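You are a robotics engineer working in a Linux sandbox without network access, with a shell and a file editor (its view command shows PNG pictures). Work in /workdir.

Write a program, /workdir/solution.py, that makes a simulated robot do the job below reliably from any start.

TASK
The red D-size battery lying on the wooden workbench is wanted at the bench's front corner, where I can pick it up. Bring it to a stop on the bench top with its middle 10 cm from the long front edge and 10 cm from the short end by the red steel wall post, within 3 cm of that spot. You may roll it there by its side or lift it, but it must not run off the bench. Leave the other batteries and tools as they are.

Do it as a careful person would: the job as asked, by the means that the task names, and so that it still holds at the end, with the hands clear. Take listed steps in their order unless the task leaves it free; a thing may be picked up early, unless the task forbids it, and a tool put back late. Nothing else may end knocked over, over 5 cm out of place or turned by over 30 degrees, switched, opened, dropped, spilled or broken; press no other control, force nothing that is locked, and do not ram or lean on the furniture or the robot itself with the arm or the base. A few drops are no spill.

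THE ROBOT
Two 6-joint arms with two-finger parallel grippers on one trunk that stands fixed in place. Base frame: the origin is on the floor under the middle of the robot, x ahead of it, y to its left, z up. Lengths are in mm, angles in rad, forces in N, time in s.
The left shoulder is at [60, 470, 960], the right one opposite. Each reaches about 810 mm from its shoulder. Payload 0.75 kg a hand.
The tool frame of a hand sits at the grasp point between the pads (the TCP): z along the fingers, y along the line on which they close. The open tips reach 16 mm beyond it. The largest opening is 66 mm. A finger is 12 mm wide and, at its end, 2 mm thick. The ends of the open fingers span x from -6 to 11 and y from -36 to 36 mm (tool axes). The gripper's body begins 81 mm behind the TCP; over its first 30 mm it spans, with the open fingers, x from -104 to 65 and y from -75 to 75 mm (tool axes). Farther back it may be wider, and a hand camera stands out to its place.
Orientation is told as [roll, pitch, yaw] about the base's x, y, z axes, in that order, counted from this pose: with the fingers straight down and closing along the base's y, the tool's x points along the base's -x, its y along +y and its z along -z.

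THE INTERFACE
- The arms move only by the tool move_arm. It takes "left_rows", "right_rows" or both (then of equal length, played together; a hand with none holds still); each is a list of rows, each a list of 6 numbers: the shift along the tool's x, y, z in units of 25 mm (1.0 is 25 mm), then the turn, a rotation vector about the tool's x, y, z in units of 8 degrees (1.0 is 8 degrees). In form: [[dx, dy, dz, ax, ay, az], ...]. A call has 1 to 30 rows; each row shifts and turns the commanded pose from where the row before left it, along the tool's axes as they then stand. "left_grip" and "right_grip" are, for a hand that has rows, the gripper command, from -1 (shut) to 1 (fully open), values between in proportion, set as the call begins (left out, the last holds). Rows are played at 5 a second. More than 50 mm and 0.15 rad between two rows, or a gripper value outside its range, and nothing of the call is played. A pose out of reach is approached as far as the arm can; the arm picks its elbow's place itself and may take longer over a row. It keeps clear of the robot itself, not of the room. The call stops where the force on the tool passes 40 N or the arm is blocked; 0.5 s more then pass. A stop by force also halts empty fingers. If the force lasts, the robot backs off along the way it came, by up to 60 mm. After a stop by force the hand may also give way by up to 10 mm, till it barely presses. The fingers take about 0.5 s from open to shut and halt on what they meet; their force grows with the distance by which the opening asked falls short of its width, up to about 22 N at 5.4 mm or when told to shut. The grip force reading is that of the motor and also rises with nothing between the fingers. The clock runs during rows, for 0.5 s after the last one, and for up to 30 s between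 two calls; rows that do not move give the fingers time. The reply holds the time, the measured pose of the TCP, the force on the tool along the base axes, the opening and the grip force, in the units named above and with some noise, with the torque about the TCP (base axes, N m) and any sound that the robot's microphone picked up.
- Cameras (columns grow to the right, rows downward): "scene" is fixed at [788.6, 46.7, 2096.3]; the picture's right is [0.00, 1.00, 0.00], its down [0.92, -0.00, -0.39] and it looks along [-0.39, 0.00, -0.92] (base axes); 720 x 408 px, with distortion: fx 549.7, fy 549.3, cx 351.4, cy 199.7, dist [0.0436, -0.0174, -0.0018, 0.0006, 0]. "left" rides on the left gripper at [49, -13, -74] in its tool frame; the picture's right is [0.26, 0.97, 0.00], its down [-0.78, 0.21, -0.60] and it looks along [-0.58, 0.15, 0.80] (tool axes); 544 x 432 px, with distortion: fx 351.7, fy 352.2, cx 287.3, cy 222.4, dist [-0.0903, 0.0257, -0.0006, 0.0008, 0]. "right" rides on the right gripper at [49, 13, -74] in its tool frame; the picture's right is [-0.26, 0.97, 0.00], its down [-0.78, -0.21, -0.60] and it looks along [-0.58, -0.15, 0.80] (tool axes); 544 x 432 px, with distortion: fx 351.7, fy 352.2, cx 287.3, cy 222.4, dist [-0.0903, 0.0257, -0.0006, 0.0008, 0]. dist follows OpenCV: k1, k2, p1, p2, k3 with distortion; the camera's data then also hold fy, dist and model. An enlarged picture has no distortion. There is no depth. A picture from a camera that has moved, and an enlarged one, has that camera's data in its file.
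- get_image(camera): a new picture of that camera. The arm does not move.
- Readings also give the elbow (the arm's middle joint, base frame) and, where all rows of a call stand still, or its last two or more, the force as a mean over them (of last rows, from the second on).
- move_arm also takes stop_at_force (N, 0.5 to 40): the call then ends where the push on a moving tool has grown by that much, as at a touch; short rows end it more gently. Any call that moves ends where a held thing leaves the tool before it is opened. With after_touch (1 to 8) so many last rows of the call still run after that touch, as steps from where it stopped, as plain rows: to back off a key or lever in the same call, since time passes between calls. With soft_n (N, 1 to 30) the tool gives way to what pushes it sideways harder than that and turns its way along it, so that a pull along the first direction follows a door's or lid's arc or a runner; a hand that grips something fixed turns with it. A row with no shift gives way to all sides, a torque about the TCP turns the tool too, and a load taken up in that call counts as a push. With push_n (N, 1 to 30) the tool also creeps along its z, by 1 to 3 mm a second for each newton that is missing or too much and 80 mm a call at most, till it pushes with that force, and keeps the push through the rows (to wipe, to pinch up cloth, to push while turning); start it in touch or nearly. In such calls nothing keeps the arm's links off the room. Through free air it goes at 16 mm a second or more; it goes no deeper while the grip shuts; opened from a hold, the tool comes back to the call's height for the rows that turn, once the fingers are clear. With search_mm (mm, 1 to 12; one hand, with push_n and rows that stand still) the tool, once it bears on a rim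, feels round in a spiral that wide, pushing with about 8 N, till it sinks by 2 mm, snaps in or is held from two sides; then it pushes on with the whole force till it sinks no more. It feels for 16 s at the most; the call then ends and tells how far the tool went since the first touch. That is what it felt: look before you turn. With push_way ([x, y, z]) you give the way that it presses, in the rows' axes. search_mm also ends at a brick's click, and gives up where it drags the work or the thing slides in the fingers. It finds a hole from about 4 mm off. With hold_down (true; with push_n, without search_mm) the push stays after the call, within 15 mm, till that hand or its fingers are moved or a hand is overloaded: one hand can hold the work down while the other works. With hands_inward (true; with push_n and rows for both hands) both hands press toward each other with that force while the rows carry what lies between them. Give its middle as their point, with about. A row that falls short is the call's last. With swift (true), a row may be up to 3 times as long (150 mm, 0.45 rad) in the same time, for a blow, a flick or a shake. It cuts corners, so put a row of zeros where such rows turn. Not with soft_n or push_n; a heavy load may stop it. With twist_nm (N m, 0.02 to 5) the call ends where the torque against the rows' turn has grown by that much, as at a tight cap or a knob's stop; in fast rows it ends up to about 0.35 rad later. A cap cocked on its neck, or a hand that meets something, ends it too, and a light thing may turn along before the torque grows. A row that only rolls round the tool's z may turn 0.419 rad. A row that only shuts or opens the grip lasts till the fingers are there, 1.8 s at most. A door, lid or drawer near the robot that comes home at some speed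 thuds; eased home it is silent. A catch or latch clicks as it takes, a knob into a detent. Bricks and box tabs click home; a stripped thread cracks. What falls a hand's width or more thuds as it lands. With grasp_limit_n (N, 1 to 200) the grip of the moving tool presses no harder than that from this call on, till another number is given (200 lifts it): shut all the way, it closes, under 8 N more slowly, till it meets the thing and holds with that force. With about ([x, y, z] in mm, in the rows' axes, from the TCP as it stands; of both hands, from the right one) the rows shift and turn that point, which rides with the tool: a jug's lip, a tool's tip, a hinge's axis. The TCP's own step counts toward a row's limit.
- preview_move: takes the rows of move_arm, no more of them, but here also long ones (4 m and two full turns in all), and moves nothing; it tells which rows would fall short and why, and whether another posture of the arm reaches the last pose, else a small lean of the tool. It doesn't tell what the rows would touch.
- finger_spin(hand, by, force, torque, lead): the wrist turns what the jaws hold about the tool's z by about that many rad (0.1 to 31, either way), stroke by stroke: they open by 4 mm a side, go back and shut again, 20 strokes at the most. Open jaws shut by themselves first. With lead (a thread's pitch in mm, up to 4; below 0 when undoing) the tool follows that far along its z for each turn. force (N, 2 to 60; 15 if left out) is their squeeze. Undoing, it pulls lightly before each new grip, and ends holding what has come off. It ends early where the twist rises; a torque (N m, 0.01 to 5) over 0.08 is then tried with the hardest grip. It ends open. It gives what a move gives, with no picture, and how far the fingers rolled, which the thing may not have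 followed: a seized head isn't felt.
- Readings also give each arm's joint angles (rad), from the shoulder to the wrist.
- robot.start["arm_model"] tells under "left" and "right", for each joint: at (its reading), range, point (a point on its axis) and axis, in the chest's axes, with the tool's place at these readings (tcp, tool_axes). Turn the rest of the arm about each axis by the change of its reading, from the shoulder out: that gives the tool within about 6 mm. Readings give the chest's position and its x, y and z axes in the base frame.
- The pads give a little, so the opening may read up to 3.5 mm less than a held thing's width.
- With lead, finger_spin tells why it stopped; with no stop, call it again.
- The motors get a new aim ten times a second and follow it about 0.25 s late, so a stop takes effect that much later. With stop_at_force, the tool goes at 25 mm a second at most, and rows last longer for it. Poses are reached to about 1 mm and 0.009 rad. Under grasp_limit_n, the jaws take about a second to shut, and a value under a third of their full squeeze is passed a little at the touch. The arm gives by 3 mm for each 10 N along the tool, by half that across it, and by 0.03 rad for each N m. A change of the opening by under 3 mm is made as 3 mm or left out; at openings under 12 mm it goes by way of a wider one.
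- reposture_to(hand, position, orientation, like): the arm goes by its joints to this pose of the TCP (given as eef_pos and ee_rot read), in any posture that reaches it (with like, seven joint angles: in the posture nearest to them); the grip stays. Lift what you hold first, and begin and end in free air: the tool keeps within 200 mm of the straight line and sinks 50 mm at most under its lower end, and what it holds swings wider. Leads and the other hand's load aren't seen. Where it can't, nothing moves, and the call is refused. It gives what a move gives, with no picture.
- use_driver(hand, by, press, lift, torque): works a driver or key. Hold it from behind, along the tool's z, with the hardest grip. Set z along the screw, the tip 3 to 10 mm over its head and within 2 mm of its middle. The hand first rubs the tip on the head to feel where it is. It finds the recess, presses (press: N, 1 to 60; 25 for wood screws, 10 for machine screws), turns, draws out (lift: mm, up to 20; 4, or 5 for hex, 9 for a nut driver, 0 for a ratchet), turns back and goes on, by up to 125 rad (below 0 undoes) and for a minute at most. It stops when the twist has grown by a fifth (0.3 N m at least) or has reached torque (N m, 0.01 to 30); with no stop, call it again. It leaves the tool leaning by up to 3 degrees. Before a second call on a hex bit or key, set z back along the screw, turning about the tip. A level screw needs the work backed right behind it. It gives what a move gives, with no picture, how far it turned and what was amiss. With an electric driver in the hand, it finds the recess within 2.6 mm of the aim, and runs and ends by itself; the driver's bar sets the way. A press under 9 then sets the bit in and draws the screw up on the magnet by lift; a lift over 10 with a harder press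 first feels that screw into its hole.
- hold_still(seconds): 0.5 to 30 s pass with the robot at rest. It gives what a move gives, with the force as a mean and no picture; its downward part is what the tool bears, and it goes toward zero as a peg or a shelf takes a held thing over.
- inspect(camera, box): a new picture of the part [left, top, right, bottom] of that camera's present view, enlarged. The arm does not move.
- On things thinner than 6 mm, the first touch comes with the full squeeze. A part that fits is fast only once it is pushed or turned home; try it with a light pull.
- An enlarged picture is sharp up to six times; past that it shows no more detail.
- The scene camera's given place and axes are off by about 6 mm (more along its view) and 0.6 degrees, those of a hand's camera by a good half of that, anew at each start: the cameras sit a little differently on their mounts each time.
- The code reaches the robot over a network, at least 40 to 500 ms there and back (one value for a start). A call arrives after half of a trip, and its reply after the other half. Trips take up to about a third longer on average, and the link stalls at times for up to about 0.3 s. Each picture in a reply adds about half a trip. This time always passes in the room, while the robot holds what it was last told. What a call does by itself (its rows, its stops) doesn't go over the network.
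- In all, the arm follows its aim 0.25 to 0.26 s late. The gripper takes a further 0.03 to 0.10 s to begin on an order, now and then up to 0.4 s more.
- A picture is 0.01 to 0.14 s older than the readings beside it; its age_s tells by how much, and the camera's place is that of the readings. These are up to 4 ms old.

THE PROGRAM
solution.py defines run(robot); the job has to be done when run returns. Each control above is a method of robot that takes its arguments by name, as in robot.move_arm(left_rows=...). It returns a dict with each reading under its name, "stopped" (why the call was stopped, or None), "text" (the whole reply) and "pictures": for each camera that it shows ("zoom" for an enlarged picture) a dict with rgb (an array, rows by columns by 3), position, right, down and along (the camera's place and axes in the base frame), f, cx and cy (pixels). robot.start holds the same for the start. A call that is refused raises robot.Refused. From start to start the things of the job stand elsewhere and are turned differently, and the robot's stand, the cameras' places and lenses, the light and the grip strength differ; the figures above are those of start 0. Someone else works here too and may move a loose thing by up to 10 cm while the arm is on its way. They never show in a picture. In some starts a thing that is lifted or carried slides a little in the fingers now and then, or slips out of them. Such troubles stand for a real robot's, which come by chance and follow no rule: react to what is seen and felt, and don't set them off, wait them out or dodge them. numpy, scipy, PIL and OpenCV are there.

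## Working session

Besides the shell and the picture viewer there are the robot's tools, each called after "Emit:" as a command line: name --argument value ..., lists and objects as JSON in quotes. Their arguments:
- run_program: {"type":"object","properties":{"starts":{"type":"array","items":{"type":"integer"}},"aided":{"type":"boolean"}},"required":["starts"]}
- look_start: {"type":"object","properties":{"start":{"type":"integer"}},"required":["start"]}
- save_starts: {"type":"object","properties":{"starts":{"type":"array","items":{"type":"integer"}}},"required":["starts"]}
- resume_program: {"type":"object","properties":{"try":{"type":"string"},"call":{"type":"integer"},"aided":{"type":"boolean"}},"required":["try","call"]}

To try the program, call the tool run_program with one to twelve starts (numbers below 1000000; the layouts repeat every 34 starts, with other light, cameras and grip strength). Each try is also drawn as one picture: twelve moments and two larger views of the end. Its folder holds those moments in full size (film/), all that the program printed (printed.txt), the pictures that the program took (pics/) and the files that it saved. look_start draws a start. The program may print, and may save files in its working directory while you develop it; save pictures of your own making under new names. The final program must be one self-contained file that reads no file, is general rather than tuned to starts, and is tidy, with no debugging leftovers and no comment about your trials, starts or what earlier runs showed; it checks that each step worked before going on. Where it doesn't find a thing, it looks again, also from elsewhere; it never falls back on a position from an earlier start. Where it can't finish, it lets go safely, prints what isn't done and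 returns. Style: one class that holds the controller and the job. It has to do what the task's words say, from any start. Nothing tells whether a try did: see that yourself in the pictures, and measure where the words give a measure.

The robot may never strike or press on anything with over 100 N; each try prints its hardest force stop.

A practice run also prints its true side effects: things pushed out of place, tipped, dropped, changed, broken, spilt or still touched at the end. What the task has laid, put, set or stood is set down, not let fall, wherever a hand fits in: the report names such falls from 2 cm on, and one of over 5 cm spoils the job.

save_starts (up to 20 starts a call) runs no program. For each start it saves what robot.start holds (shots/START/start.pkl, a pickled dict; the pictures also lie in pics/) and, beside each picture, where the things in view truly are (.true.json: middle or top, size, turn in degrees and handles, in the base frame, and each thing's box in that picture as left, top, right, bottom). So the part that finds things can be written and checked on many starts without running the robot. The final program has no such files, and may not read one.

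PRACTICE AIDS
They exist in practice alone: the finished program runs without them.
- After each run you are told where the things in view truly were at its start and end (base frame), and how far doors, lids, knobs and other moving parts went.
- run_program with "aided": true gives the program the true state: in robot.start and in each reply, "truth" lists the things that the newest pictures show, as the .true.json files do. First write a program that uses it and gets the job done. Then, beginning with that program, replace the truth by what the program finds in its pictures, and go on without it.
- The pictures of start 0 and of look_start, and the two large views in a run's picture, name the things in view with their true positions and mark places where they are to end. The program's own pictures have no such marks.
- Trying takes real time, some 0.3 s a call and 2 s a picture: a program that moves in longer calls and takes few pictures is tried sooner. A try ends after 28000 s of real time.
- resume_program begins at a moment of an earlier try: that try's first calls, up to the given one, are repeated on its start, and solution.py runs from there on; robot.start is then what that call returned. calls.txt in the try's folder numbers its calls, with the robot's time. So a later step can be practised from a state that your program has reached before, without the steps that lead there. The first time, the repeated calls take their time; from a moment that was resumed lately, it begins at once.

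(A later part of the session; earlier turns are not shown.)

```bash
cd /workdir; cat runs/005_start5/printed.txt; cat runs/005_start2/printed.txt
```

```text
park       t=  2.8 z=1114.0 err [0. 0. 0.] [0. 0. 0.] F [-2.3, -3.4, -5.2] gap 65.9 0.1 [([478.0, -56.0, 946.0], -130.0)]  
work       t=  5.0 z=1022.7 err [-1.7 -1.2  2.7] [-0.3  0.3 -0.1] F [-13.5, -11.5, -6.3] gap 65.9 0.1 [([478.0, -56.0, 946.0], -130.0)]  
  hold     t=  6.5 z=1022.5 err [-0.3  0.3  2.5] [0. 0. 0.] F [-3.9, -3.1, 0.1] gap 65.9 0.1 [([478.0, -56.0, 946.0], -130.0)]  
  hold     t=  8.1 z=1022.5 err [-0.3  0.3  2.5] [0. 0. 0.] F [-4.3, -3.2, 1.0] gap 65.9 0.2 [([478.0, -56.0, 946.0], -130.0)]  
dz15/5     t=  9.3 z=1033.7 err [-0.8 -0.5 -1.3] [-0.1  0.1  0. ] F [-12.8, -11.3, -7.9] gap 65.9 0.0 [([478.0, -56.0, 946.0], -130.0)]  
  hold     t= 10.8 z=1033.8 err [-0.9 -0.6 -1.2] [-0.1  0.1  0. ] F [-13.7, -10.1, -8.8] gap 65.9 0.0 [([478.0, -56.0, 946.0], -130.0)]  
dz-15/5    t= 12.0 z=1022.1 err [0.1 0.4 2.1] [ 0.2 -0.1  0. ] F [5.8, 5.4, 6.1] gap 65.9 0.1 [([478.0, -56.0, 946.0], -130.0)]  
  hold     t= 13.6 z=1021.9 err [0.  0.4 1.9] [ 0.1 -0.1  0. ] F [6.7, 5.6, 6.1] gap 65.9 0.1 [([478.0, -56.0, 946.0], -130.0)]  
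dz15/2     t= 15.8 z=1033.0 err [-0.8 -0.5 -2. ] [-0.1  0.1 -0. ] F [-12.9, -10.6, -8.2] gap 65.9 0.1 [([478.0, -56.0, 946.0], -130.0)]  
  hold     t= 17.3 z=1033.2 err [-0.8 -0.5 -1.8] [-0.1  0.1 -0. ] F [-12.7, -10.1, -8.1] gap 65.9 0.0 [([478.0, -56.0, 946.0], -130.0)]  
dz-15/2    t= 19.5 z=1023.6 err [0.3 0.5 3.6] [ 0.1 -0.1  0. ] F [5.4, 6.1, 6.4] gap 65.9 0.1 [([478.0, -56.0, 946.0], -130.0)]  
  hold     t= 21.1 z=1023.4 err [0.3 0.5 3.4] [ 0.1 -0.1  0. ] F [4.5, 5.3, 6.0] gap 65.9 0.3 [([478.0, -56.0, 946.0], -130.0)]  
dz5/2      t= 22.2 z=1024.5 err [-0.3  0.  -0.5] [0. 0. 0.] F [-12.9, -11.3, -7.6] gap 65.9 0.1 [([478.0, -56.0, 946.0], -130.0)]  
  hold     t= 23.8 z=1024.9 err [-0.3  0.  -0.1] [0. 0. 0.] F [-13.7, -11.6, -7.7] gap 65.9 0.1 [([478.0, -56.0, 946.0], -130.0)]  
dz-5/2     t= 25.0 z=1022.5 err [0.5 0.6 2.5] [ 0.2 -0.2  0. ] F [4.0, 4.8, 6.9] gap 65.9 0.1 [([478.0, -56.0, 946.0], -130.0)]  
  hold     t= 26.5 z=1022.4 err [0.5 0.6 2.4] [ 0.2 -0.2  0. ] F [4.5, 5.4, 7.0] gap 65.9 0.1 [([478.0, -56.0, 946.0], -130.0)]  
dz-5/2     t= 27.7 z=1017.8 err [0.6 0.7 2.8] [ 0.2 -0.2  0. ] F [5.8, 5.7, 7.5] gap 65.9 0.0 [([478.0, -56.0, 946.0], -130.0)]  
  hold     t= 29.3 z=1017.7 err [0.6 0.7 2.7] [ 0.2 -0.2  0. ] F [4.9, 5.5, 6.5] gap 65.9 0.1 [([478.0, -56.0, 946.0], -130.0)]  
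dz2/2      t= 30.0 z=1017.7 err [0.6 0.7 0.7] [ 0.2 -0.2  0. ] F [-2.1, -1.7, 0.4] gap 65.9 0.1 [([478.0, -56.0, 946.0], -130.0)]  
  hold     t= 31.6 z=1017.7 err [0.6 0.7 0.7] [ 0.2 -0.2  0. ] F [-1.7, -0.7, 0.1] gap 65.9 0.0 [([478.0, -56.0, 946.0], -130.0)]  
dz2/2      t= 32.4 z=1017.6 err [-0.4 -0.1 -1.4] [0. 0. 0.] F [-9.7, -7.8, -5.8] gap 65.9 0.0 [([478.0, -56.0, 946.0], -130.0)]  
  hold     t= 33.9 z=1017.6 err [-0.4 -0.1 -1.4] [-0.1  0.1  0. ] F [-9.5, -8.5, -4.3] gap 65.9 0.1 [([478.0, -56.0, 946.0], -130.0)]  
dx10       t= 35.3 z=1021.4 err [-1.2  0.   2.4] [ 0.2 -0.2 -0.1] F [-16.2, -11.9, -7.8] gap 65.9 0.1 [([478.0, -56.0, 946.0], -130.0)]  
  hold     t= 36.9 z=1021.4 err [-1.1  0.   2.4] [ 0.2 -0.2 -0.1] F [-16.0, -12.7, -7.4] gap 65.9 0.0 [([478.0, -56.0, 946.0], -130.0)]  
dx-10      t= 38.2 z=1011.1 err [ 3.   0.  -7.9] [-0.7  0.7 -0. ] F [14.4, 11.4, 5.4] gap 65.9 0.0 [([478.0, -56.0, 946.0], -130.0)]  
  hold     t= 39.8 z=1011.1 err [ 3.   0.  -7.9] [-0.7  0.7 -0. ] F [14.1, 12.3, 6.1] gap 65.9 0.1 [([478.0, -56.0, 946.0], -130.0)]  
up         t= 41.4 z=1032.2 err [  1.7  -0.8 -11.8] [-0.9  1.  -0. ] F [-4.1, -4.2, -8.6] gap 65.9 0.0 [([478.0, -56.0, 946.0], -130.0)]  
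guard3     t= 42.5 z=1029.9 err [ 2.8  0.3 20.9] [-0.7  0.7  0. ] F [11.5, 9.8, 7.0] gap 65.9 0.0 [([478.0, -56.0, 946.0], -130.0)] stopped in row 3 (right hand): the force 
up         t= 43.7 z=1034.0 err [ -0.6  -1.3 -10. ] [-1.2  1.4  0. ] F [-1.3, -1.9, -7.8] gap 65.9 0.0 [([478.0, -56.0, 946.0], -130.0)]  
pre        t= 45.3 z=1028.9 err [ 0.6  0.3 -5.1] [-0.9  1.1  0. ] F [18.1, 13.5, 6.7] gap 65.9 0.0 [([478.0, -56.0, 946.0], -130.0)]  
preguard3  t= 48.5 z=1004.0 err [-0.5  0.7 -5. ] [-0.9  1.1  0. ] F [17.0, 14.0, 5.3] gap 65.9 0.1 [([478.0, -56.0, 946.0], -130.0)]  
up         t= 50.4 z=1037.7 err [-1.1 -0.2 -6.3] [-1.   1.1  0. ] F [-3.9, -4.2, -9.0] gap 65.9 0.2 [([478.0, -56.0, 946.0], -130.0)]  
guard5     t= 51.7 z=1033.5 err [-0.4  0.7 24.5] [-0.8  0.9  0. ] F [12.9, 11.2, 6.9] gap 65.9 0.0 [([478.0, -56.0, 946.0], -130.0)] stopped in row 4 (right hand): the force 
up         t= 52.9 z=1037.3 err [-1.  -0.1 -6.7] [-0.9  1.1 -0.1] F [-3.3, -1.5, -7.8] gap 65.9 0.1 [([478.0, -56.0, 946.0], -130.0)]  
pre        t= 54.4 z=1029.8 err [ 0.2  0.5 -4.2] [-0.8  0.9 -0.1] F [16.7, 15.5, 5.4] gap 65.9 0.0 [([478.0, -56.0, 946.0], -130.0)]  
preguard5  t= 57.6 z=1004.7 err [-0.6  0.1 -4.3] [-0.8  0.9 -0.1] F [15.9, 15.3, 4.5] gap 65.9 0.1 [([478.0, -56.0, 946.0], -130.0)]  
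up         t= 59.6 z=1037.6 err [-1.3 -0.6 -6.4] [-0.9  1.1 -0.1] F [-2.3, -2.7, -8.4] gap 65.9 0.0 [([478.0, -56.0, 946.0], -130.0)]  
guard8     t= 60.9 z=1034.9 err [-0.8 -0.1 25.9] [-0.8  0.9 -0.1] F [11.9, 11.5, 7.5] gap 65.9 0.1 [([478.0, -56.0, 946.0], -130.0)] stopped in row 4 (right hand): the force 
up         t= 61.9 z=1035.6 err [-1.3 -0.3 -8.4] [-0.9  1.1 -0.1] F [-2.8, -1.9, -8.5] gap 65.9 0.1 [([478.0, -56.0, 946.0], -130.0)]  
pre        t= 63.5 z=1029.3 err [ 0.1  0.6 -4.7] [-0.7  0.9 -0.1] F [14.9, 14.2, 6.7] gap 65.9 0.1 [([478.0, -56.0, 946.0], -130.0)]  
preguard8  t= 66.6 z=1003.9 err [-0.3  0.1 -5.1] [-0.7  0.9 -0.1] F [16.0, 14.5, 3.9] gap 65.9 0.0 [([478.0, -56.0, 946.0], -130.0)]  
back       t= 67.4 z=1009.7 err [ -1.6  -1.1 -10.3] [-1.1  1.3 -0.1] F [-0.6, -0.8, -8.1] gap 65.9 0.1 [([478.0, -56.0, 946.0], -130.0)]  
near       t= 69.1 z=1006.3 err [-2.1 -4.8  3.9] [-0.4  0.3  0. ] F [-14.7, -15.6, -4.6] gap 53.0 0.1 [([498.0, -9.0, 947.0], -124.0)]  
near       t= 70.9 z=994.9 err [-1.  -2.7  5.6] [ 0.1  0.2 -0. ] F [-20.3, -22.7, -9.7] gap 53.0 0.0 [([498.0, -9.0, 947.0], -124.0)]  
down       t= 73.8 z=957.5 err [-2.6 -2.8  6.5] [-0.2  0.4 -0. ] F [-20.9, -21.9, -4.8] gap 53.0 0.0 [([498.0, -9.0, 947.0], -124.0)]  
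  hold     t= 75.4 z=957.2 err [-2.3 -2.5  6.2] [-0.2  0.4 -0. ] F [-21.3, -22.9, -6.2] gap 53.0 0.0 [([498.0, -9.0, 947.0], -124.0)]  
shut       t= 77.3 z=957.2 err [-2.4 -2.4  6.2] [-0.2  0.4 -0. ] F [-16.2, -17.9, 0.2] gap 32.8 23.3 [([498.0, -9.0, 946.0], -126.0)]  
  hold     t= 78.8 z=957.2 err [-2.4 -2.4  6.2] [-0.2  0.4 -0. ] F [-17.5, -17.7, -0.5] gap 32.8 23.1 [([498.0, -9.0, 946.0], -126.0)]  
lift       t= 80.5 z=969.9 err [-1.6 -1.5  3.9] [-0.1  0.3  0.1] F [-22.8, -23.8, -9.4] gap 32.8 23.1 [([498.0, -8.0, 959.0], -126.0)]  
  hold     t= 82.1 z=969.9 err [-1.6 -1.5  3.9] [-0.1  0.3  0.1] F [-23.4, -22.8, -9.1] gap 32.8 22.8 [([498.0, -8.0, 959.0], -126.0)]  
carry      t= 85.7 z=957.2 err [-2.9  0.4 -7.8] [-1.1  1.3  0.1] F [12.8, 14.5, 0.1] gap 32.0 23.7 [([402.0, -117.0, 948.0], -129.0)]  
  hold     t= 87.2 z=957.4 err [-3.3  0.  -7.6] [-1.1  1.3  0.1] F [12.7, 15.3, -0.6] gap 32.0 23.1 [([402.0, -118.0, 948.0], -129.0)]  
pre        t= 88.6 z=955.4 err [-2.5 -0.2 -2.6] [-0.8  1.  -0. ] F [10.4, 11.0, 2.1] gap 32.0 22.6 [([403.0, -118.0, 947.0], -129.0)]  
set        t= 90.4 z=955.3 err [-2.1 -0.1 17.3] [0.  0.3 0.1] F [6.5, 6.0, 6.7] gap 32.0 22.9 [([403.0, -118.0, 946.0], -129.0)] stopped in row 6 (right hand): the force 
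  hold     t= 92.0 z=955.3 err [0. 0. 0.] [0.  0.3 0.1] F [9.5, 10.7, 6.5] gap 32.0 23.4 [([403.0, -118.0, 946.0], -129.0)]  
open1      t= 94.1 z=955.4 err [0.1 0.1 0.1] [0.1 0.2 0.1] F [3.8, 3.3, 3.1] gap 38.2 0.5 [([401.0, -116.0, 946.0], -129.0)]  
  hold     t= 95.7 z=955.4 err [0.1 0.1 0.1] [0.1 0.2 0.1] F [4.0, 5.3, 2.4] gap 38.2 0.5 [([401.0, -116.0, 946.0], -129.0)]  
open2      t= 97.5 z=955.5 err [0.2 0.4 0.2] [0.  0.1 0.1] F [5.1, 3.9, 3.3] gap 59.3 0.0 [([401.0, -116.0, 946.0], -129.0)]  
  hold     t= 99.0 z=955.5 err [0.2 0.4 0.2] [0.  0.1 0.1] F [4.1, 3.6, 3.4] gap 59.3 0.1 [([401.0, -116.0, 946.0], -129.0)]  
up         t=102.4 z=1010.4 err [ -1.5  -1.  -14.9] [-1.1  1.3  0.3] F [-0.8, -0.5, -8.8] gap 59.3 0.0 [([401.0, -116.0, 946.0], -129.0)]  
  hold     t=106.0 z=1010.6 err [ -1.5  -1.  -14.7] [-1.1  1.3  0.3] F [0.1, -0.7, -9.3] gap 59.3 0.0 [([401.0, -116.0, 946.0], -129.0)]  
work       t=  4.4 z=1019.0 err [ 1.2  2.6 -1. ] [ 0.3 -0.   0.4] F [-17.3, 12.2, -7.2] gap 66.1 0.0 [([409.0, 265.0, 946.0], 63.0)]  
  hold     t=  5.9 z=1018.8 err [ 1.2  2.5 -1.2] [0.4 0.1 0.3] F [-16.1, 13.5, -8.5] gap 66.1 0.1 [([409.0, 265.0, 946.0], 63.0)]  
  hold     t=  7.5 z=1018.8 err [ 1.2  2.5 -1.2] [0.4 0.1 0.3] F [-17.2, 14.1, -7.7] gap 66.1 0.0 [([409.0, 265.0, 946.0], 63.0)]  
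dz15/5     t=  8.6 z=1034.1 err [ 0.6  1.8 -0.9] [0.4 0.1 0.2] F [-17.8, 14.1, -8.9] gap 66.1 0.0 [([409.0, 265.0, 946.0], 63.0)]  
  hold     t= 10.2 z=1034.2 err [ 0.6  1.8 -0.8] [0.4 0.1 0.2] F [-17.8, 13.7, -9.6] gap 66.1 0.0 [([409.0, 265.0, 946.0], 63.0)]  
dz-15/5    t= 11.3 z=1021.7 err [1.7 0.5 1.7] [ 0.3 -0.   0.1] F [4.2, -2.8, 6.9] gap 66.1 0.0 [([409.0, 265.0, 946.0], 63.0)]  
  hold     t= 12.9 z=1021.5 err [1.8 0.5 1.5] [ 0.3 -0.   0.1] F [4.3, -2.5, 7.2] gap 66.1 0.1 [([409.0, 265.0, 946.0], 63.0)]  
dz15/2     t= 15.0 z=1034.5 err [ 0.5  1.3 -0.5] [0.4 0.1 0.1] F [-17.5, 12.9, -8.4] gap 66.1 0.0 [([409.0, 265.0, 946.0], 63.0)]  
  hold     t= 16.6 z=1034.5 err [ 0.5  1.3 -0.5] [0.4 0.1 0.1] F [-17.8, 13.2, -9.0] gap 66.1 0.0 [([409.0, 265.0, 946.0], 63.0)]  
dz-15/2    t= 18.7 z=1020.4 err [1.  0.4 0.4] [0.4 0.1 0.1] F [6.3, -4.6, 7.3] gap 66.1 0.2 [([409.0, 265.0, 946.0], 63.0)]  
  hold     t= 20.3 z=1020.2 err [1.  0.4 0.2] [0.4 0.1 0.1] F [6.3, -4.9, 6.8] gap 66.1 0.0 [([409.0, 265.0, 946.0], 63.0)]  
dz5/2      t= 21.4 z=1022.7 err [ 0.5  0.8 -2.3] [0.5 0.2 0.1] F [-15.4, 12.4, -9.4] gap 66.1 0.1 [([409.0, 265.0, 946.0], 63.0)]  
  hold     t= 23.0 z=1022.8 err [ 0.5  0.8 -2.2] [0.5 0.2 0.1] F [-15.8, 11.2, -8.4] gap 66.1 0.1 [([409.0, 265.0, 946.0], 63.0)]  
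dz-5/2     t= 24.1 z=1021.5 err [1.2 0.3 1.5] [0.4 0.1 0.1] F [5.8, -4.4, 6.4] gap 66.1 0.1 [([409.0, 265.0, 946.0], 63.0)]  
  hold     t= 25.7 z=1021.5 err [1.3 0.3 1.5] [0.4 0.1 0.1] F [5.5, -4.6, 7.0] gap 66.1 0.1 [([409.0, 265.0, 946.0], 63.0)]  
dz-5/2     t= 26.8 z=1014.9 err [ 1.   0.6 -0.1] [0.5 0.1 0.1] F [7.4, -4.3, 6.1] gap 66.1 0.2 [([409.0, 265.0, 946.0], 63.0)]  
  hold     t= 28.4 z=1014.2 err [ 1.   0.7 -0.8] [0.5 0.2 0.1] F [6.8, -3.8, 6.7] gap 66.1 0.1 [([409.0, 265.0, 946.0], 63.0)]  
dz2/2      t= 29.1 z=1014.2 err [ 1.   0.6 -2.8] [0.5 0.2 0.1] F [-8.2, 6.7, -3.8] gap 66.1 0.1 [([409.0, 265.0, 946.0], 63.0)]  
  hold     t= 30.7 z=1014.2 err [ 1.   0.6 -2.8] [0.5 0.2 0.1] F [-8.5, 6.6, -3.7] gap 66.1 0.0 [([409.0, 265.0, 946.0], 63.0)]  
dz2/2      t= 31.4 z=1014.2 err [ 0.5  1.  -4.8] [0.6 0.4 0.1] F [-8.6, 7.1, -4.7] gap 66.1 0.0 [([409.0, 265.0, 946.0], 63.0)]  
  hold     t= 33.0 z=1014.2 err [ 0.5  1.  -4.8] [0.6 0.4 0.1] F [-8.0, 7.3, -6.8] gap 66.1 0.1 [([409.0, 265.0, 946.0], 63.0)]  
dx10       t= 34.3 z=1018.8 err [-1.9 -0.7 -0.2] [0.4 0.1 0. ] F [-18.6, 12.5, -8.3] gap 66.1 0.1 [([409.0, 265.0, 946.0], 63.0)]  
  hold     t= 35.9 z=1018.8 err [-1.9 -0.8 -0.2] [0.4 0.1 0. ] F [-19.1, 12.4, -8.2] gap 66.1 0.1 [([409.0, 265.0, 946.0], 63.0)]  
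dx-10      t= 37.2 z=1008.4 err [  3.7   0.4 -10.6] [1.2 1.1 0. ] F [17.9, -11.6, 6.4] gap 66.1 0.1 [([409.0, 265.0, 946.0], 63.0)]  
  hold     t= 38.8 z=1008.4 err [  3.4   0.1 -10.6] [1.2 1.1 0. ] F [16.1, -11.1, 5.4] gap 66.1 0.1 [([409.0, 265.0, 946.0], 63.0)]  
up         t= 40.4 z=1031.5 err [  1.8   0.4 -12.5] [1.3 1.1 0. ] F [-6.8, 6.5, -8.6] gap 66.1 0.1 [([409.0, 265.0, 946.0], 63.0)]  
guard3     t= 41.6 z=1032.5 err [ 2.1  0.1 23.5] [1.1 0.9 0. ] F [11.7, -9.1, 7.3] gap 66.1 0.0 [([409.0, 265.0, 946.0], 63.0)] stopped in row 3 (left hand): the force  
up         t= 42.7 z=1035.4 err [ 0.2  0.  -8.6] [1.3 1.2 0. ] F [-5.5, 4.9, -8.8] gap 66.1 0.0 [([409.0, 265.0, 946.0], 63.0)]  
pre        t= 44.3 z=1027.8 err [ 0.9 -0.5 -6.2] [1.3 1.2 0.1] F [17.8, -13.1, 7.8] gap 66.1 0.0 [([409.0, 265.0, 946.0], 63.0)]  
preguard3  t= 46.3 z=1010.0 err [ 0.7 -0.3  1. ] [1.6 1.6 0.1] F [16.1, -10.3, 5.7] gap 66.1 0.1 [([409.0, 265.0, 946.0], 63.0)] stopped in row 7 (left hand): the force  
up         t= 48.2 z=1039.8 err [-0.6 -0.3 -4.2] [1.2 1.1 0.1] F [-5.3, 4.2, -9.5] gap 66.1 0.1 [([409.0, 265.0, 946.0], 63.0)]  
guard5     t= 49.4 z=1036.2 err [-0.1 -0.9 27.2] [1.2 1.1 0.1] F [16.4, -12.4, 7.3] gap 66.1 0.0 [([409.0, 265.0, 946.0], 63.0)] stopped in row 3 (left hand): the force  
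up         t= 50.3 z=1037.7 err [-0.9 -0.2 -6.3] [1.3 1.3 0.1] F [5.9, -3.9, -1.2] gap 66.1 0.0 [([409.0, 265.0, 946.0], 63.0)]  
pre        t= 51.9 z=1027.9 err [-0.2 -0.5 -6.1] [1.3 1.3 0.1] F [20.5, -15.0, 7.1] gap 66.1 0.0 [([409.0, 265.0, 946.0], 63.0)]  
preguard5  t= 55.0 z=1003.2 err [-0.7  0.  -5.8] [1.3 1.4 0.1] F [19.8, -16.0, 5.1] gap 66.1 0.0 [([409.0, 265.0, 946.0], 63.0)]  
up         t= 56.9 z=1039.9 err [-1.3 -0.1 -4.1] [1.1 0.9 0.1] F [-6.3, 5.1, -9.7] gap 66.1 0.0 [([409.0, 265.0, 946.0], 63.0)]  
guard8     t= 58.1 z=1040.0 err [-0.9 -0.3 31. ] [1.  0.8 0.1] F [9.9, -8.9, 6.4] gap 66.1 0.1 [([409.0, 265.0, 946.0], 63.0)] stopped in row 3 (left hand): the force  
up         t= 58.9 z=1038.6 err [-0.7 -0.4 -5.4] [1.  0.7 0.1] F [0.0, 1.4, -4.2] gap 66.1 0.1 [([409.0, 265.0, 946.0], 63.0)]  
pre        t= 60.5 z=1027.3 err [-0.4 -0.5 -6.7] [1.1 1.  0.1] F [17.7, -12.8, 7.1] gap 66.1 0.0 [([409.0, 265.0, 946.0], 63.0)]  
preguard8  t= 63.6 z=1001.3 err [-0.1 -0.7 -7.7] [1.2 1.2 0.1] F [17.6, -14.5, 5.5] gap 66.1 0.1 [([409.0, 265.0, 946.0], 63.0)]  
back       t= 64.3 z=1007.6 err [ -1.1   0.1 -12.4] [1.4 1.4 0.1] F [-1.8, 1.1, -8.9] gap 66.1 0.1 [([409.0, 265.0, 946.0], 63.0)]  
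near       t= 65.8 z=1001.7 err [ 0.7 -1.4 -4.3] [ 1.1  1.2 -0.1] F [15.2, -9.5, 4.0] gap 52.8 0.1 [([409.0, 265.0, 946.0], 63.0)]  
near       t= 66.7 z=988.3 err [-0.5  1.  -2.7] [1.  1.1 0. ] F [14.4, -8.3, 3.0] gap 52.8 0.1 [([409.0, 265.0, 946.0], 63.0)]  
down       t= 69.6 z=959.8 err [-1.3  1.7  9.8] [ 0.1 -0.4  0. ] F [2.2, -1.3, 6.3] gap 52.8 0.1 [([409.0, 265.0, 946.0], 63.0)]  
  hold     t= 71.1 z=959.7 err [-1.3  1.7  9.7] [ 0.1 -0.4  0. ] F [2.1, -2.5, 6.0] gap 52.8 0.0 [([409.0, 265.0, 946.0], 63.0)]  
shut       t= 72.9 z=959.5 err [-1.1  1.6  9.5] [-0.  -0.4  0. ] F [7.4, -5.2, 12.7] gap 31.8 32.8 [([407.0, 266.0, 946.0], 65.0)]  
  hold     t= 74.5 z=959.5 err [-1.1  1.6  9.5] [-0.  -0.4  0. ] F [8.0, -4.8, 12.2] gap 31.8 33.0 [([407.0, 266.0, 946.0], 65.0)]  
lift       t= 76.1 z=965.0 err [-2.9  2.2  0. ] [ 0.5  0.4 -0.1] F [-9.8, 5.2, -6.5] gap 31.8 32.9 [([405.0, 267.0, 952.0], 65.0)]  
  hold     t= 77.7 z=965.1 err [-2.8  2.2  0.1] [ 0.5  0.4 -0.1] F [-9.4, 4.0, -6.8] gap 31.8 33.3 [([405.0, 267.0, 952.0], 65.0)]  
carry      t= 79.8 z=969.6 err [-2.2  4.9  4.6] [ 0.3 -0.1  0. ] F [-11.8, 10.2, -5.0] gap 31.8 32.8 [([367.0, 199.0, 957.0], 65.0)]  
  hold     t= 81.4 z=969.6 err [-2.2  4.9  4.6] [ 0.3 -0.1  0. ] F [-11.4, 10.9, -5.4] gap 31.8 33.6 [([367.0, 199.0, 957.0], 65.0)]  
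pre        t= 82.7 z=965.9 err [-0.6  2.6  7.9] [ 0.  -0.5  0. ] F [2.1, -2.1, 5.4] gap 31.8 33.0 [([369.0, 197.0, 953.0], 65.0)]  
set        t= 84.9 z=959.5 err [-1.5  3.3 21.5] [0.5 0.  0.1] F [-9.5, 9.9, -5.1] gap 31.8 32.8 [([368.0, 198.0, 947.0], 65.0)] stopped in row 8 (left hand): the force  
  hold     t= 86.5 z=959.5 err [0.1 0.2 0. ] [ 0.5 -0.1  0. ] F [-7.3, 8.7, -5.0] gap 31.8 32.9 [([368.0, 198.0, 947.0], 65.0)]  
open1      t= 87.7 z=959.5 err [-0.4 -0.3  0. ] [ 0.6 -0.   0.1] F [-9.2, 9.6, -4.1] gap 38.1 0.2 [([365.0, 199.0, 946.0], 65.0)]  
  hold     t= 89.2 z=959.5 err [-0.4 -0.3  0. ] [ 0.6 -0.   0.1] F [-9.2, 9.2, -4.6] gap 38.1 0.3 [([365.0, 199.0, 946.0], 65.0)]  
open2      t= 90.6 z=959.5 err [-0.3 -0.2  0. ] [ 0.6 -0.   0. ] F [-8.4, 8.8, -5.4] gap 59.1 0.0 [([367.0, 198.0, 947.0], 65.0)]  
  hold     t= 92.1 z=959.5 err [-0.3 -0.2  0. ] [ 0.6 -0.   0. ] F [-8.3, 9.1, -5.4] gap 59.1 0.1 [([367.0, 198.0, 947.0], 65.0)]  
up         t= 95.5 z=1017.0 err [  0.   -2.3 -12.5] [1.8 1.2 0. ] F [0.1, 0.3, -8.8] gap 59.1 0.0 [([367.0, 198.0, 947.0], 65.0)]  
  hold     t= 99.0 z=1017.4 err [ -0.1  -2.2 -12.1] [1.8 1.2 0. ] F [2.5, -1.7, -7.5] gap 59.1 0.1 [([367.0, 198.0, 947.0], 65.0)]  
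```

```bash
cd /workdir; cat > solution.py <<'E'
import numpy as np, pickle, time
from scipy.spatial.transform import Rotation as Rot
R0=np.diag([-1.,1,-1])
def ik(h,p,R):
    S=np.array([60,470 if h=='left' else -470,960.]); W=p-200*R[:,2]-S
    r=np.hypot(*W[:2]); d=np.linalg.norm(W); a,b=305.9,300
    e=np.pi-np.arccos((a*a+b*b-d*d)/(2*a*b)); s=np.arctan2(r,W[2])-np.arccos((a*a+d*d-b*b)/(2*a*d))
    az=np.arctan2(W[1],W[0]); tz=np.arctan2(R[:2,2]@W[:2]/r,R[2,2])%(2*np.pi)
    return np.array([az*(-1 if h=='left' else 1),s-0.1974,e+0.1974,tz-s-e])
def run(robot):
    st={'r':robot.start}
    def pose(h):
        r=st['r']; return np.array(r[h+'_eef_pos']),Rot.from_euler('xyz',r[h+'_ee_rot']).as_matrix()@R0
    cmd={h:pose(h) for h in ('left','right')}
    H='left'
    def keep(tag,r):
        st['r']=r; p,R=pose(H); q=np.array(r[H+'_joint angles'])[[0,1,3,5]]
        print(f"{tag:10s} t={r['t']:5.1f} err",(p-cmd[H][0]).round(1),np.degrees(Rot.from_matrix(R@cmd[H][1].T).as_rotvec()).round(1),'F',r[H+'_force'],r[H+'_moment'],'q',q,'dq',((q-ik(H,*cmd[H]))*1000).round(),'fk',((q-ik(H,p,R))*1000).round(),(r['stopped'] or '')[:40], 'REACH' if 'out of reach' in r['text'] else '')
        return r
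    def mk(p,R,step):
        p0,Ra=cmd[H]; rv=Rot.from_matrix(Ra.T@R).as_rotvec()
        n=int(max(1,np.ceil(np.linalg.norm(p-p0)/step),np.ceil(np.linalg.norm(rv)/0.12)))
        cmd[H]=(p,R)
        return [list((Ra@Rot.from_rotvec(rv*k/n).as_matrix()).T@(p-p0)/n/25)+list(np.degrees(rv/n)/8) for k in range(n)]
    def move(tag,ds,step=5,tail=0,**kw):
        rw=[]
        for d in ds: rw+=mk(cmd[H][0]+d,cmd[H][1],step)
        return keep(tag,robot.move_arm(**{H+'_rows':rw+[[0]*6]*tail},**kw))
    keep('start',robot.start)
    keep('work',robot.move_arm(left_rows=mk(np.array([430,210,1030.]),Rot.from_euler('z',-35,degrees=True).as_matrix()@R0,25)))
    o=np.array([.82,-.57,0]); z=np.array([0,0,1.])
    for k in range(3):
        move('out10',[10*o]); move('in10',[-10*o])
    move('outin x3',[10*o,-10*o]*3)
    move('still',[0*o],tail=5)
    for k in range(2):
        move('out40',[40*o],10); move('in40',[-40*o],10)
    for k in range(2):
        move('out40t',[40*o],10,tail=5); move('in40t',[-40*o],10,tail=5)
    for k in range(5): move('in10',[-10*o])
    for k in range(5): move('out10',[10*o])
    for k in range(6): move('dn5',[-5*z])
    for k in range(6): move('up5',[5*z])
    for k in range(6): move('dn1',[-1*z])
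    for k in range(3): move('dn10',[-10*z],2,tail=3)
    for k in range(2): move('up40',[40*z],10); move('dn40',[-40*z],10)
E
```

```text
(no output)
```

Emit:
run_program --starts '[2]'

```text
start 2: the program ran to its end; ended at 63 s after 52 calls; force stops 0; side effects: none; picture: runs/006_start2/film.png
truly, at the start (base frame, mm): d-size battery middle [409.0, 265.0, 946.0], turned 63.0 degrees; battery tester minus contact middle [431.0, 353.0, 957.0], slid to -0.0 (shut 0.0, open 8.0); battery tester middle [470.0, 375.0, 948.0], turned 0.0 degrees; d-size battery middle [370.0, 551.0, 950.0], turned 0.0 degrees; battery tester test button middle [522.0, 405.0, 967.0], slid to -0.0 (shut 0.0, open 4.0); d-size battery middle [370.0, 606.0, 950.0], turned 0.0 degrees; battery tray middle [408.0, 583.0, 937.0], turned -90.0 degrees; d-size battery middle [445.0, 606.0, 950.0], turned 0.0 degrees; left nail middle [660.0, 520.0, 1001.0], slid to 0.0 (shut 0.0, open 26.0); flat battery tub middle [410.0, 740.0, 955.0], turned -90.0 degrees; nailing block middle [730.0, 520.0, 962.0], turned 0.0 degrees
truly, at the end (base frame, mm): d-size battery middle [409.0, 265.0, 946.0], turned 63.0 degrees; battery tester minus contact middle [431.0, 353.0, 957.0], slid to -0.0 (shut 0.0, open 8.0); battery tester middle [470.0, 375.0, 948.0], turned 0.0 degrees; battery tester test button middle [522.0, 405.0, 967.0], slid to -0.0 (shut 0.0, open 4.0); d-size battery middle [370.0, 551.0, 950.0], turned 0.0 degrees; battery tray middle [408.0, 583.0, 937.0], turned -90.0 degrees; left nail middle [660.0, 520.0, 1001.0], slid to 0.0 (shut 0.0, open 26.0); d-size battery middle [445.0, 606.0, 950.0], turned 0.0 degrees; d-size battery middle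 [370.0, 606.0, 950.0], turned 0.0 degrees; nailing block middle [730.0, 520.0, 962.0], turned 0.0 degrees
truly, parts that move: battery tester minus contact slides from 0 (shut) to 8 (open) mm: -0 at the start, -0 to -0 on the way, -0 at the end; battery tester test button slides from 0 (shut) to 4 (open) mm: -0 at the start, -0 to -0 on the way, -0 at the end; left nail slides from 0 (shut) to 26 (open) mm: 0 at the start, 0 to 0 on the way, 0 at the end
45.6 err [-0.2  0.9 -1.7] [0.3 0.2 0.2] F [-13.4, 10.4, -7.2] [-0.16, -0.31, -0.03] q [0.611 0.328 1.25  1.571] dq [-2.  5.  2.  1.] fk [-1.  3. -2.  1.]  
up5        t= 46.3 err [-0.1  0.8 -0.5] [0.2 0.2 0.1] F [-13.6, 10.6, -6.9] [-0.23, -0.35, 0.02] q [0.611 0.328 1.229 1.592] dq [-2.  4. -3.  6.] fk [-1.  3. -2.  1.]  
dn1        t= 47.1 err [-0.1  0.9  0.9] [0.2 0.2 0.1] F [-12.2, 9.5, -5.6] [-0.06, -0.14, 0.02] q [0.611 0.328 1.227 1.593] dq [-2.  4. -8. 10.] fk [-0.  3. -3.  1.]  
dn1        t= 47.8 err [0.  0.7 1.9] [0.2 0.2 0.1] F [-4.5, 2.8, 1.9] [0.24, 0.32, 0.06] q [0.611 0.328 1.227 1.592] dq [ -2.   5. -11.  12.] fk [-1.  2. -2. -0.]  
dn1        t= 48.6 err [0.3 0.6 2.9] [0.1 0.1 0.1] F [1.8, -1.3, 5.5] [0.24, 0.37, 0.05] q [0.611 0.328 1.227 1.59 ] dq [ -2.   5. -15.  14.] fk [-1.  3. -2. -0.]  
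dn1        t= 49.3 err [0.6 0.3 3.9] [ 0.1 -0.1  0.1] F [4.0, -3.0, 6.5] [0.22, 0.32, 0.03] q [0.611 0.328 1.229 1.588] dq [ -2.   5. -16.  15.] fk [-1.  3. -1.  1.]  
dn1        t= 50.0 err [0.7 0.6 3.5] [0.2 0.  0.2] F [0.0, -1.3, 4.4] [0.24, 0.28, 0.03] q [0.611 0.328 1.232 1.583] dq [ -2.   5. -16.  13.] fk [-0.  2. -1. -2.]  
dn1        t= 50.8 err [1.2 0.3 4.2] [ 0.  -0.2  0.2] F [3.2, -2.3, 6.6] [0.21, 0.32, 0.02] q [0.611 0.328 1.234 1.58 ] dq [ -2.   5. -18.  14.] fk [-0.  3. -1.  1.]  
dn10       t= 53.0 err [0.6 0.3 3.3] [ 0.1 -0.1  0.2] F [3.4, -2.6, 6.5] [0.23, 0.34, 0.05] q [0.611 0.326 1.271 1.545] dq [ -2.   2. -13.  12.] fk [-1.  1. -1.  0.]  
dn10       t= 55.1 err [1.4 0.2 4.7] [-0.  -0.3  0.2] F [1.8, -1.9, 6.0] [0.24, 0.35, 0.05] q [0.611 0.328 1.297 1.513] dq [ -2.   2. -17.  12.] fk [-0.  2. -2.  0.]  
dn10       t= 57.3 err [1.3 0.1 5. ] [-0.  -0.3  0.2] F [1.9, -2.4, 5.8] [0.27, 0.33, 0.02] q [0.611 0.33  1.326 1.482] dq [ -2.   1. -17.  13.] fk [-1.  2. -2.  1.]  
up40       t= 58.6 err [-0.1  0.7 -4.3] [0.4 0.4 0.1] F [-11.0, 8.4, -8.2] [-0.21, -0.29, -0.01] q [0.611 0.332 1.222 1.6  ] dq [-2.  8.  4.  0.] fk [-1.  3. -2.  2.]  
dn40       t= 60.0 err [0.5 0.7 3.5] [ 0.1 -0.1  0.2] F [4.2, -2.4, 6.0] [0.21, 0.31, 0.02] q [0.611 0.33  1.33  1.482] dq [ -2.   1. -13.  13.] fk [-1.  2. -3.  2.]  
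up40       t= 61.3 err [-0.2  1.  -4.9] [0.5 0.5 0.1] F [-11.3, 7.6, -7.1] [-0.19, -0.32, 0.01] q [0.611 0.332 1.223 1.6  ] dq [-2.  8.  5.  0.] fk [-1.  2. -2.  1.]  
dn40       t= 62.6 err [1.  0.3 4.2] [ 0.  -0.2  0.2] F [1.6, -2.6, 6.0] [0.2, 0.31, 0.05] q [0.611 0.33  1.328 1.482] dq [ -2.   1. -15.  13.] fk [-1.  1. -2.  1.]
```

```bash
cd /workdir; cat runs/006_start2/printed.txt
```

```text
start      t=  0.0 err [0. 0. 0.] [0. 0. 0.] F [-0.2, -0.9, 0.2] [0.03, 0.01, 0.0] q [ 0.248 -0.267  1.77   1.649] dq [-1.  2.  0. -1.] fk [-1.  2.  0. -1.]  
work       t=  2.6 err [-1.2  3.2  0.5] [0.2 0.1 0.4] F [-14.8, 9.7, -6.9] [-0.18, -0.29, 0.03] q [0.609 0.318 1.241 1.588] dq [-4. -6.  9.  2.] fk [-0.  3. -2.  1.]  
out10      t=  3.5 err [-0.9  1.9  0.7] [0.2 0.1 0.2] F [-15.1, 11.5, -7.6] [-0.22, -0.32, 0.02] q [0.611 0.36  1.176 1.609] dq [-1. -2.  3.  2.] fk [-0.  2. -0. -2.]  
in10       t=  4.5 err [  3.   -1.  -10.7] [1.1 1.3 0.3] F [16.2, -11.4, 5.7] [0.22, 0.33, 0.04] q [0.611 0.36  1.215 1.597] dq [ -2.  36. -17.  11.] fk [-0.  2. -0. -1.]  
out10      t=  5.4 err [-0.3  1.2  0.2] [0.2 0.1 0.2] F [-16.1, 11.7, -7.8] [-0.22, -0.36, 0.0] q [0.611 0.363 1.173 1.609] dq [-1.  1.  0.  2.] fk [-1.  1.  0. -2.]  
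in10       t=  6.3 err [  3.5  -1.3 -10.9] [1.1 1.4 0.3] F [16.4, -12.3, 4.8] [0.23, 0.33, 0.0] q [0.611 0.363 1.21  1.6  ] dq [ -2.  39. -22.  14.] fk [-0.  2. -2. -0.]  
out10      t=  7.3 err [0.  1.1 0.9] [0.2 0.1 0.2] F [-16.5, 11.2, -7.6] [-0.24, -0.31, 0.09] q [0.611 0.365 1.168 1.613] dq [-1.  3. -5.  6.] fk [-0.  3. -2.  0.]  
in10       t=  8.2 err [  3.   -1.  -12.7] [1.2 1.6 0.2] F [18.9, -12.8, 6.3] [0.2, 0.33, 0.0] q [0.611 0.363 1.215 1.599] dq [ -2.  39. -17.  13.] fk [ 0.  1. -1.  0.]  
outin x3   t= 11.2 err [  3.   -1.  -12.2] [1.2 1.6 0.2] F [18.1, -12.6, 6.0] [0.23, 0.3, 0.04] q [0.611 0.363 1.215 1.599] dq [ -2.  39. -17.  13.] fk [ 0.  1.  0. -1.]  
still      t= 12.9 err [  2.7  -0.8 -12.1] [1.2 1.6 0.2] F [18.4, -11.9, 5.9] [0.23, 0.33, 0.0] q [0.611 0.361 1.216 1.599] dq [ -2.  37. -16.  13.] fk [ 0.  1. -0. -1.]  
out40      t= 14.3 err [-0.9  1.6  0.1] [0.2 0.1 0.2] F [-17.4, 12.5, -8.2] [-0.26, -0.33, 0.02] q [0.611 0.487 0.974 1.686] dq [-1. -3.  5.  3.] fk [-0.  1. -1.  1.]  
in40       t= 15.6 err [  2.8  -1.1 -12.4] [1.2 1.6 0.1] F [18.4, -11.9, 5.4] [0.21, 0.28, -0.01] q [0.611 0.361 1.216 1.599] dq [ -2.  37. -16.  13.] fk [-1. -0.  0. -0.]  
out40      t= 17.0 err [-0.7  1.3  0.8] [0.2 0.1 0.1] F [-18.6, 12.7, -8.9] [-0.18, -0.31, 0.02] q [0.611 0.49  0.969 1.689] dq [-1.  0. -0.  6.] fk [-1.  2. -1.  1.]  
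in40       t= 18.3 err [  3.2  -1.5 -13.5] [1.2 1.6 0.2] F [18.5, -13.1, 5.9] [0.19, 0.3, -0.01] q [0.611 0.365 1.216 1.597] dq [ -2.  41. -16.  11.] fk [-1.  2. -0.  0.]  
out40t     t= 20.7 err [ 0.2  0.7 -1.1] [0.3 0.2 0.1] F [-19.7, 13.5, -8.5] [-0.26, -0.32, 0.0] q [0.611 0.494 0.969 1.686] dq [-1.  4. -0.  3.] fk [-1.  1.  1. -0.]  
in40t      t= 23.1 err [  3.1  -1.4 -12.7] [1.2 1.6 0.1] F [18.9, -12.7, 4.4] [0.24, 0.33, 0.0] q [0.611 0.365 1.215 1.599] dq [ -2.  41. -17.  13.] fk [-1.  2.  1. -0.]  
out40t     t= 25.4 err [-0.1  0.8  0.1] [0.3 0.2 0.1] F [-16.7, 11.6, -8.6] [-0.14, -0.26, 0.02] q [0.611 0.494 0.963 1.689] dq [-1.  4. -6.  6.] fk [-1.  2. -2. -1.]  
in40t      t= 27.8 err [  2.8  -1.2 -13.6] [1.2 1.6 0.1] F [18.9, -12.6, 4.9] [0.24, 0.33, 0.01] q [0.611 0.363 1.218 1.595] dq [ -2.  39. -14.   9.] fk [-1.  1. -2. -1.]  
in10       t= 28.7 err [  3.   -1.4 -12.3] [1.2 1.5 0.2] F [18.0, -11.3, 3.4] [0.22, 0.31, 0.0] q [0.611 0.325 1.272 1.578] dq [ -2.  39. -15.  10.] fk [-1.  2. -1.  0.]  
in10       t= 29.6 err [  3.   -1.3 -11.6] [1.2 1.5 0.2] F [17.6, -11.4, 4.4] [0.21, 0.3, -0.01] q [0.611 0.288 1.325 1.562] dq [ -2.  38. -15.  11.] fk [-1.  2. -1. -0.]  
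in10       t= 30.6 err [  2.9  -1.3 -11.5] [1.1 1.4 0.2] F [16.8, -11.2, 4.5] [0.21, 0.3, 0.01] q [0.613 0.253 1.375 1.546] dq [  0.  39. -16.  10.] fk [ 1.  4. -5.  3.]  
in10       t= 31.5 err [  3.3  -1.5 -10.7] [1.1 1.4 0.2] F [15.6, -10.6, 3.5] [0.24, 0.3, 0.02] q [0.613 0.216 1.424 1.532] dq [ -0.  36. -15.   9.] fk [ 1.  0. -1.  0.]  
in10       t= 32.5 err [ 3.1 -1.2 -9.6] [1.1 1.4 0.2] F [15.1, -9.3, 4.3] [0.25, 0.31, 0.0] q [0.613 0.182 1.47  1.522] dq [ -0.  37. -16.  12.] fk [ 1.  2. -1.  1.]  
out10      t= 33.4 err [-1.3  1.6 -2.3] [0.4 0.3 0.2] F [-11.2, 7.9, -7.1] [-0.18, -0.3, -0.01] q [0.613 0.182 1.445 1.524] dq [-0.  2.  6.  1.] fk [ 0.  3. -3.  1.]  
out10      t= 34.4 err [-1.3  1.7  0.6] [0.2 0.  0.2] F [-13.3, 10.1, -8.0] [-0.24, -0.3, -0.03] q [0.613 0.211 1.396 1.538] dq [ 0. -3.  5.  2.] fk [ 1.  2. -1. -0.]  
out10      t= 35.3 err [-1.6  1.9 -0.4] [0.2 0.1 0.2] F [-13.5, 10.4, -7.8] [-0.24, -0.29, -0.01] q [0.613 0.246 1.349 1.552] dq [ 0. -4.  9.  1.] fk [ 1.  2. -1.  0.]  
out10      t= 36.3 err [-1.1  1.7  0. ] [0.2 0.  0.2] F [-13.9, 10.8, -7.2] [-0.22, -0.32, 0.03] q [0.611 0.283 1.293 1.569] dq [-2. -3.  6.  1.] fk [-1.  2. -2.  1.]  
out10      t= 37.2 err [-1.8  2.   0.1] [0.2 0.1 0.1] F [-14.3, 10.3, -7.0] [-0.21, -0.31, -0.01] q [0.611 0.318 1.243 1.587] dq [-2. -6. 11.  1.] fk [-1.  1.  1. -0.]  
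dn5        t= 38.0 err [-0.5  1.1  3.7] [0.2 0.  0.2] F [-3.4, 2.9, 1.4] [0.26, 0.3, 0.02] q [0.611 0.321 1.241 1.581] dq [-2. -2. -7. 11.] fk [-1. -0.  1. -2.]  
dn5        t= 38.7 err [0.1 0.7 4.7] [-0.  -0.2  0.2] F [2.7, -2.3, 6.8] [0.26, 0.29, -0.02] q [0.611 0.321 1.255 1.564] dq [ -2.  -3. -10.  11.] fk [-1.  1.  0.  0.]  
dn5        t= 39.5 err [-0.3  1.3  4.5] [ 0.  -0.2  0.2] F [3.4, -2.7, 6.9] [0.24, 0.27, 0.01] q [0.611 0.321 1.272 1.548] dq [-2. -3. -9. 11.] fk [-0.  3. -2.  1.]  
dn5        t= 40.2 err [0.1 0.8 5.1] [-0.  -0.2  0.2] F [2.1, -1.7, 5.8] [0.23, 0.34, 0.02] q [0.611 0.321 1.286 1.531] dq [ -2.  -4. -10.  11.] fk [-1.  1.  0. -1.]  
dn5        t= 41.0 err [0.2 0.7 5.8] [-0.  -0.2  0.2] F [2.6, -1.0, 6.9] [0.21, 0.32, 0.02] q [0.611 0.323 1.297 1.517] dq [ -2.  -3. -14.  13.] fk [-1.  1. -2. -1.]  
dn5        t= 41.8 err [0.8 0.6 4.9] [-0.  -0.2  0.2] F [2.0, -1.0, 6.5] [0.26, 0.32, 0.02] q [0.611 0.326 1.312 1.499] dq [ -2.  -1. -14.  11.] fk [-0.  1. -1. -1.]  
up5        t= 42.6 err [-0.5  1.2 -0.3] [0.1 0.1 0.2] F [-14.6, 10.9, -6.2] [-0.23, -0.36, -0.01] q [0.611 0.326 1.312 1.506] dq [-2.  0.  1.  2.] fk [-0.  2. -3.  1.]  
up5        t= 43.3 err [-0.5  1.3 -0.5] [0.2 0.2 0.2] F [-14.0, 10.2, -5.9] [-0.24, -0.31, 0.0] q [0.611 0.326 1.297 1.524] dq [-2.  1.  1.  4.] fk [-0.  2. -2.  1.]  
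up5        t= 44.1 err [-0.5  1.1 -1.8] [0.3 0.3 0.2] F [-13.6, 8.7, -6.9] [-0.23, -0.32, 0.02] q [0.611 0.326 1.285 1.538] dq [-2.  2.  4.  1.] fk [-1.  0.  1. -0.]  
up5        t= 44.8 err [-0.4  1.1 -1.4] [0.3 0.3 0.2] F [-13.3, 10.1, -7.5] [-0.22, -0.34, 0.01] q [0.611 0.326 1.267 1.555] dq [-2.  2.  2.  2.] fk [-1.  1.  0. -1.]  
up5        t= 45.6 err [-0.2  0.9 -1.7] [0.3 0.2 0.2] F [-13.4, 10.4, -7.2] [-0.16, -0.31, -0.03] q [0.611 0.328 1.25  1.571] dq [-2.  5.  2.  1.] fk [-1.  3. -2.  1.]  
up5        t= 46.3 err [-0.1  0.8 -0.5] [0.2 0.2 0.1] F [-13.6, 10.6, -6.9] [-0.23, -0.35, 0.02] q [0.611 0.328 1.229 1.592] dq [-2.  4. -3.  6.] fk [-1.  3. -2.  1.]  
dn1        t= 47.1 err [-0.1  0.9  0.9] [0.2 0.2 0.1] F [-12.2, 9.5, -5.6] [-0.06, -0.14, 0.02] q [0.611 0.328 1.227 1.593] dq [-2.  4. -8. 10.] fk [-0.  3. -3.  1.]  
dn1        t= 47.8 err [0.  0.7 1.9] [0.2 0.2 0.1] F [-4.5, 2.8, 1.9] [0.24, 0.32, 0.06] q [0.611 0.328 1.227 1.592] dq [ -2.   5. -11.  12.] fk [-1.  2. -2. -0.]  
dn1        t= 48.6 err [0.3 0.6 2.9] [0.1 0.1 0.1] F [1.8, -1.3, 5.5] [0.24, 0.37, 0.05] q [0.611 0.328 1.227 1.59 ] dq [ -2.   5. -15.  14.] fk [-1.  3. -2. -0.]  
dn1        t= 49.3 err [0.6 0.3 3.9] [ 0.1 -0.1  0.1] F [4.0, -3.0, 6.5] [0.22, 0.32, 0.03] q [0.611 0.328 1.229 1.588] dq [ -2.   5. -16.  15.] fk [-1.  3. -1.  1.]  
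dn1        t= 50.0 err [0.7 0.6 3.5] [0.2 0.  0.2] F [0.0, -1.3, 4.4] [0.24, 0.28, 0.03] q [0.611 0.328 1.232 1.583] dq [ -2.   5. -16.  13.] fk [-0.  2. -1. -2.]  
dn1        t= 50.8 err [1.2 0.3 4.2] [ 0.  -0.2  0.2] F [3.2, -2.3, 6.6] [0.21, 0.32, 0.02] q [0.611 0.328 1.234 1.58 ] dq [ -2.   5. -18.  14.] fk [-0.  3. -1.  1.]  
dn10       t= 53.0 err [0.6 0.3 3.3] [ 0.1 -0.1  0.2] F [3.4, -2.6, 6.5] [0.23, 0.34, 0.05] q [0.611 0.326 1.271 1.545] dq [ -2.   2. -13.  12.] fk [-1.  1. -1.  0.]  
dn10       t= 55.1 err [1.4 0.2 4.7] [-0.  -0.3  0.2] F [1.8, -1.9, 6.0] [0.24, 0.35, 0.05] q [0.611 0.328 1.297 1.513] dq [ -2.   2. -17.  12.] fk [-0.  2. -2.  0.]  
dn10       t= 57.3 err [1.3 0.1 5. ] [-0.  -0.3  0.2] F [1.9, -2.4, 5.8] [0.27, 0.33, 0.02] q [0.611 0.33  1.326 1.482] dq [ -2.   1. -17.  13.] fk [-1.  2. -2.  1.]  
up40       t= 58.6 err [-0.1  0.7 -4.3] [0.4 0.4 0.1] F [-11.0, 8.4, -8.2] [-0.21, -0.29, -0.01] q [0.611 0.332 1.222 1.6  ] dq [-2.  8.  4.  0.] fk [-1.  3. -2.  2.]  
dn40       t= 60.0 err [0.5 0.7 3.5] [ 0.1 -0.1  0.2] F [4.2, -2.4, 6.0] [0.21, 0.31, 0.02] q [0.611 0.33  1.33  1.482] dq [ -2.   1. -13.  13.] fk [-1.  2. -3.  2.]  
up40       t= 61.3 err [-0.2  1.  -4.9] [0.5 0.5 0.1] F [-11.3, 7.6, -7.1] [-0.19, -0.32, 0.01] q [0.611 0.332 1.223 1.6  ] dq [-2.  8.  5.  0.] fk [-1.  2. -2.  1.]  
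dn40       t= 62.6 err [1.  0.3 4.2] [ 0.  -0.2  0.2] F [1.6, -2.6, 6.0] [0.2, 0.31, 0.05] q [0.611 0.33  1.328 1.482] dq [ -2.   1. -15.  13.] fk [-1.  1. -2.  1.]  
```

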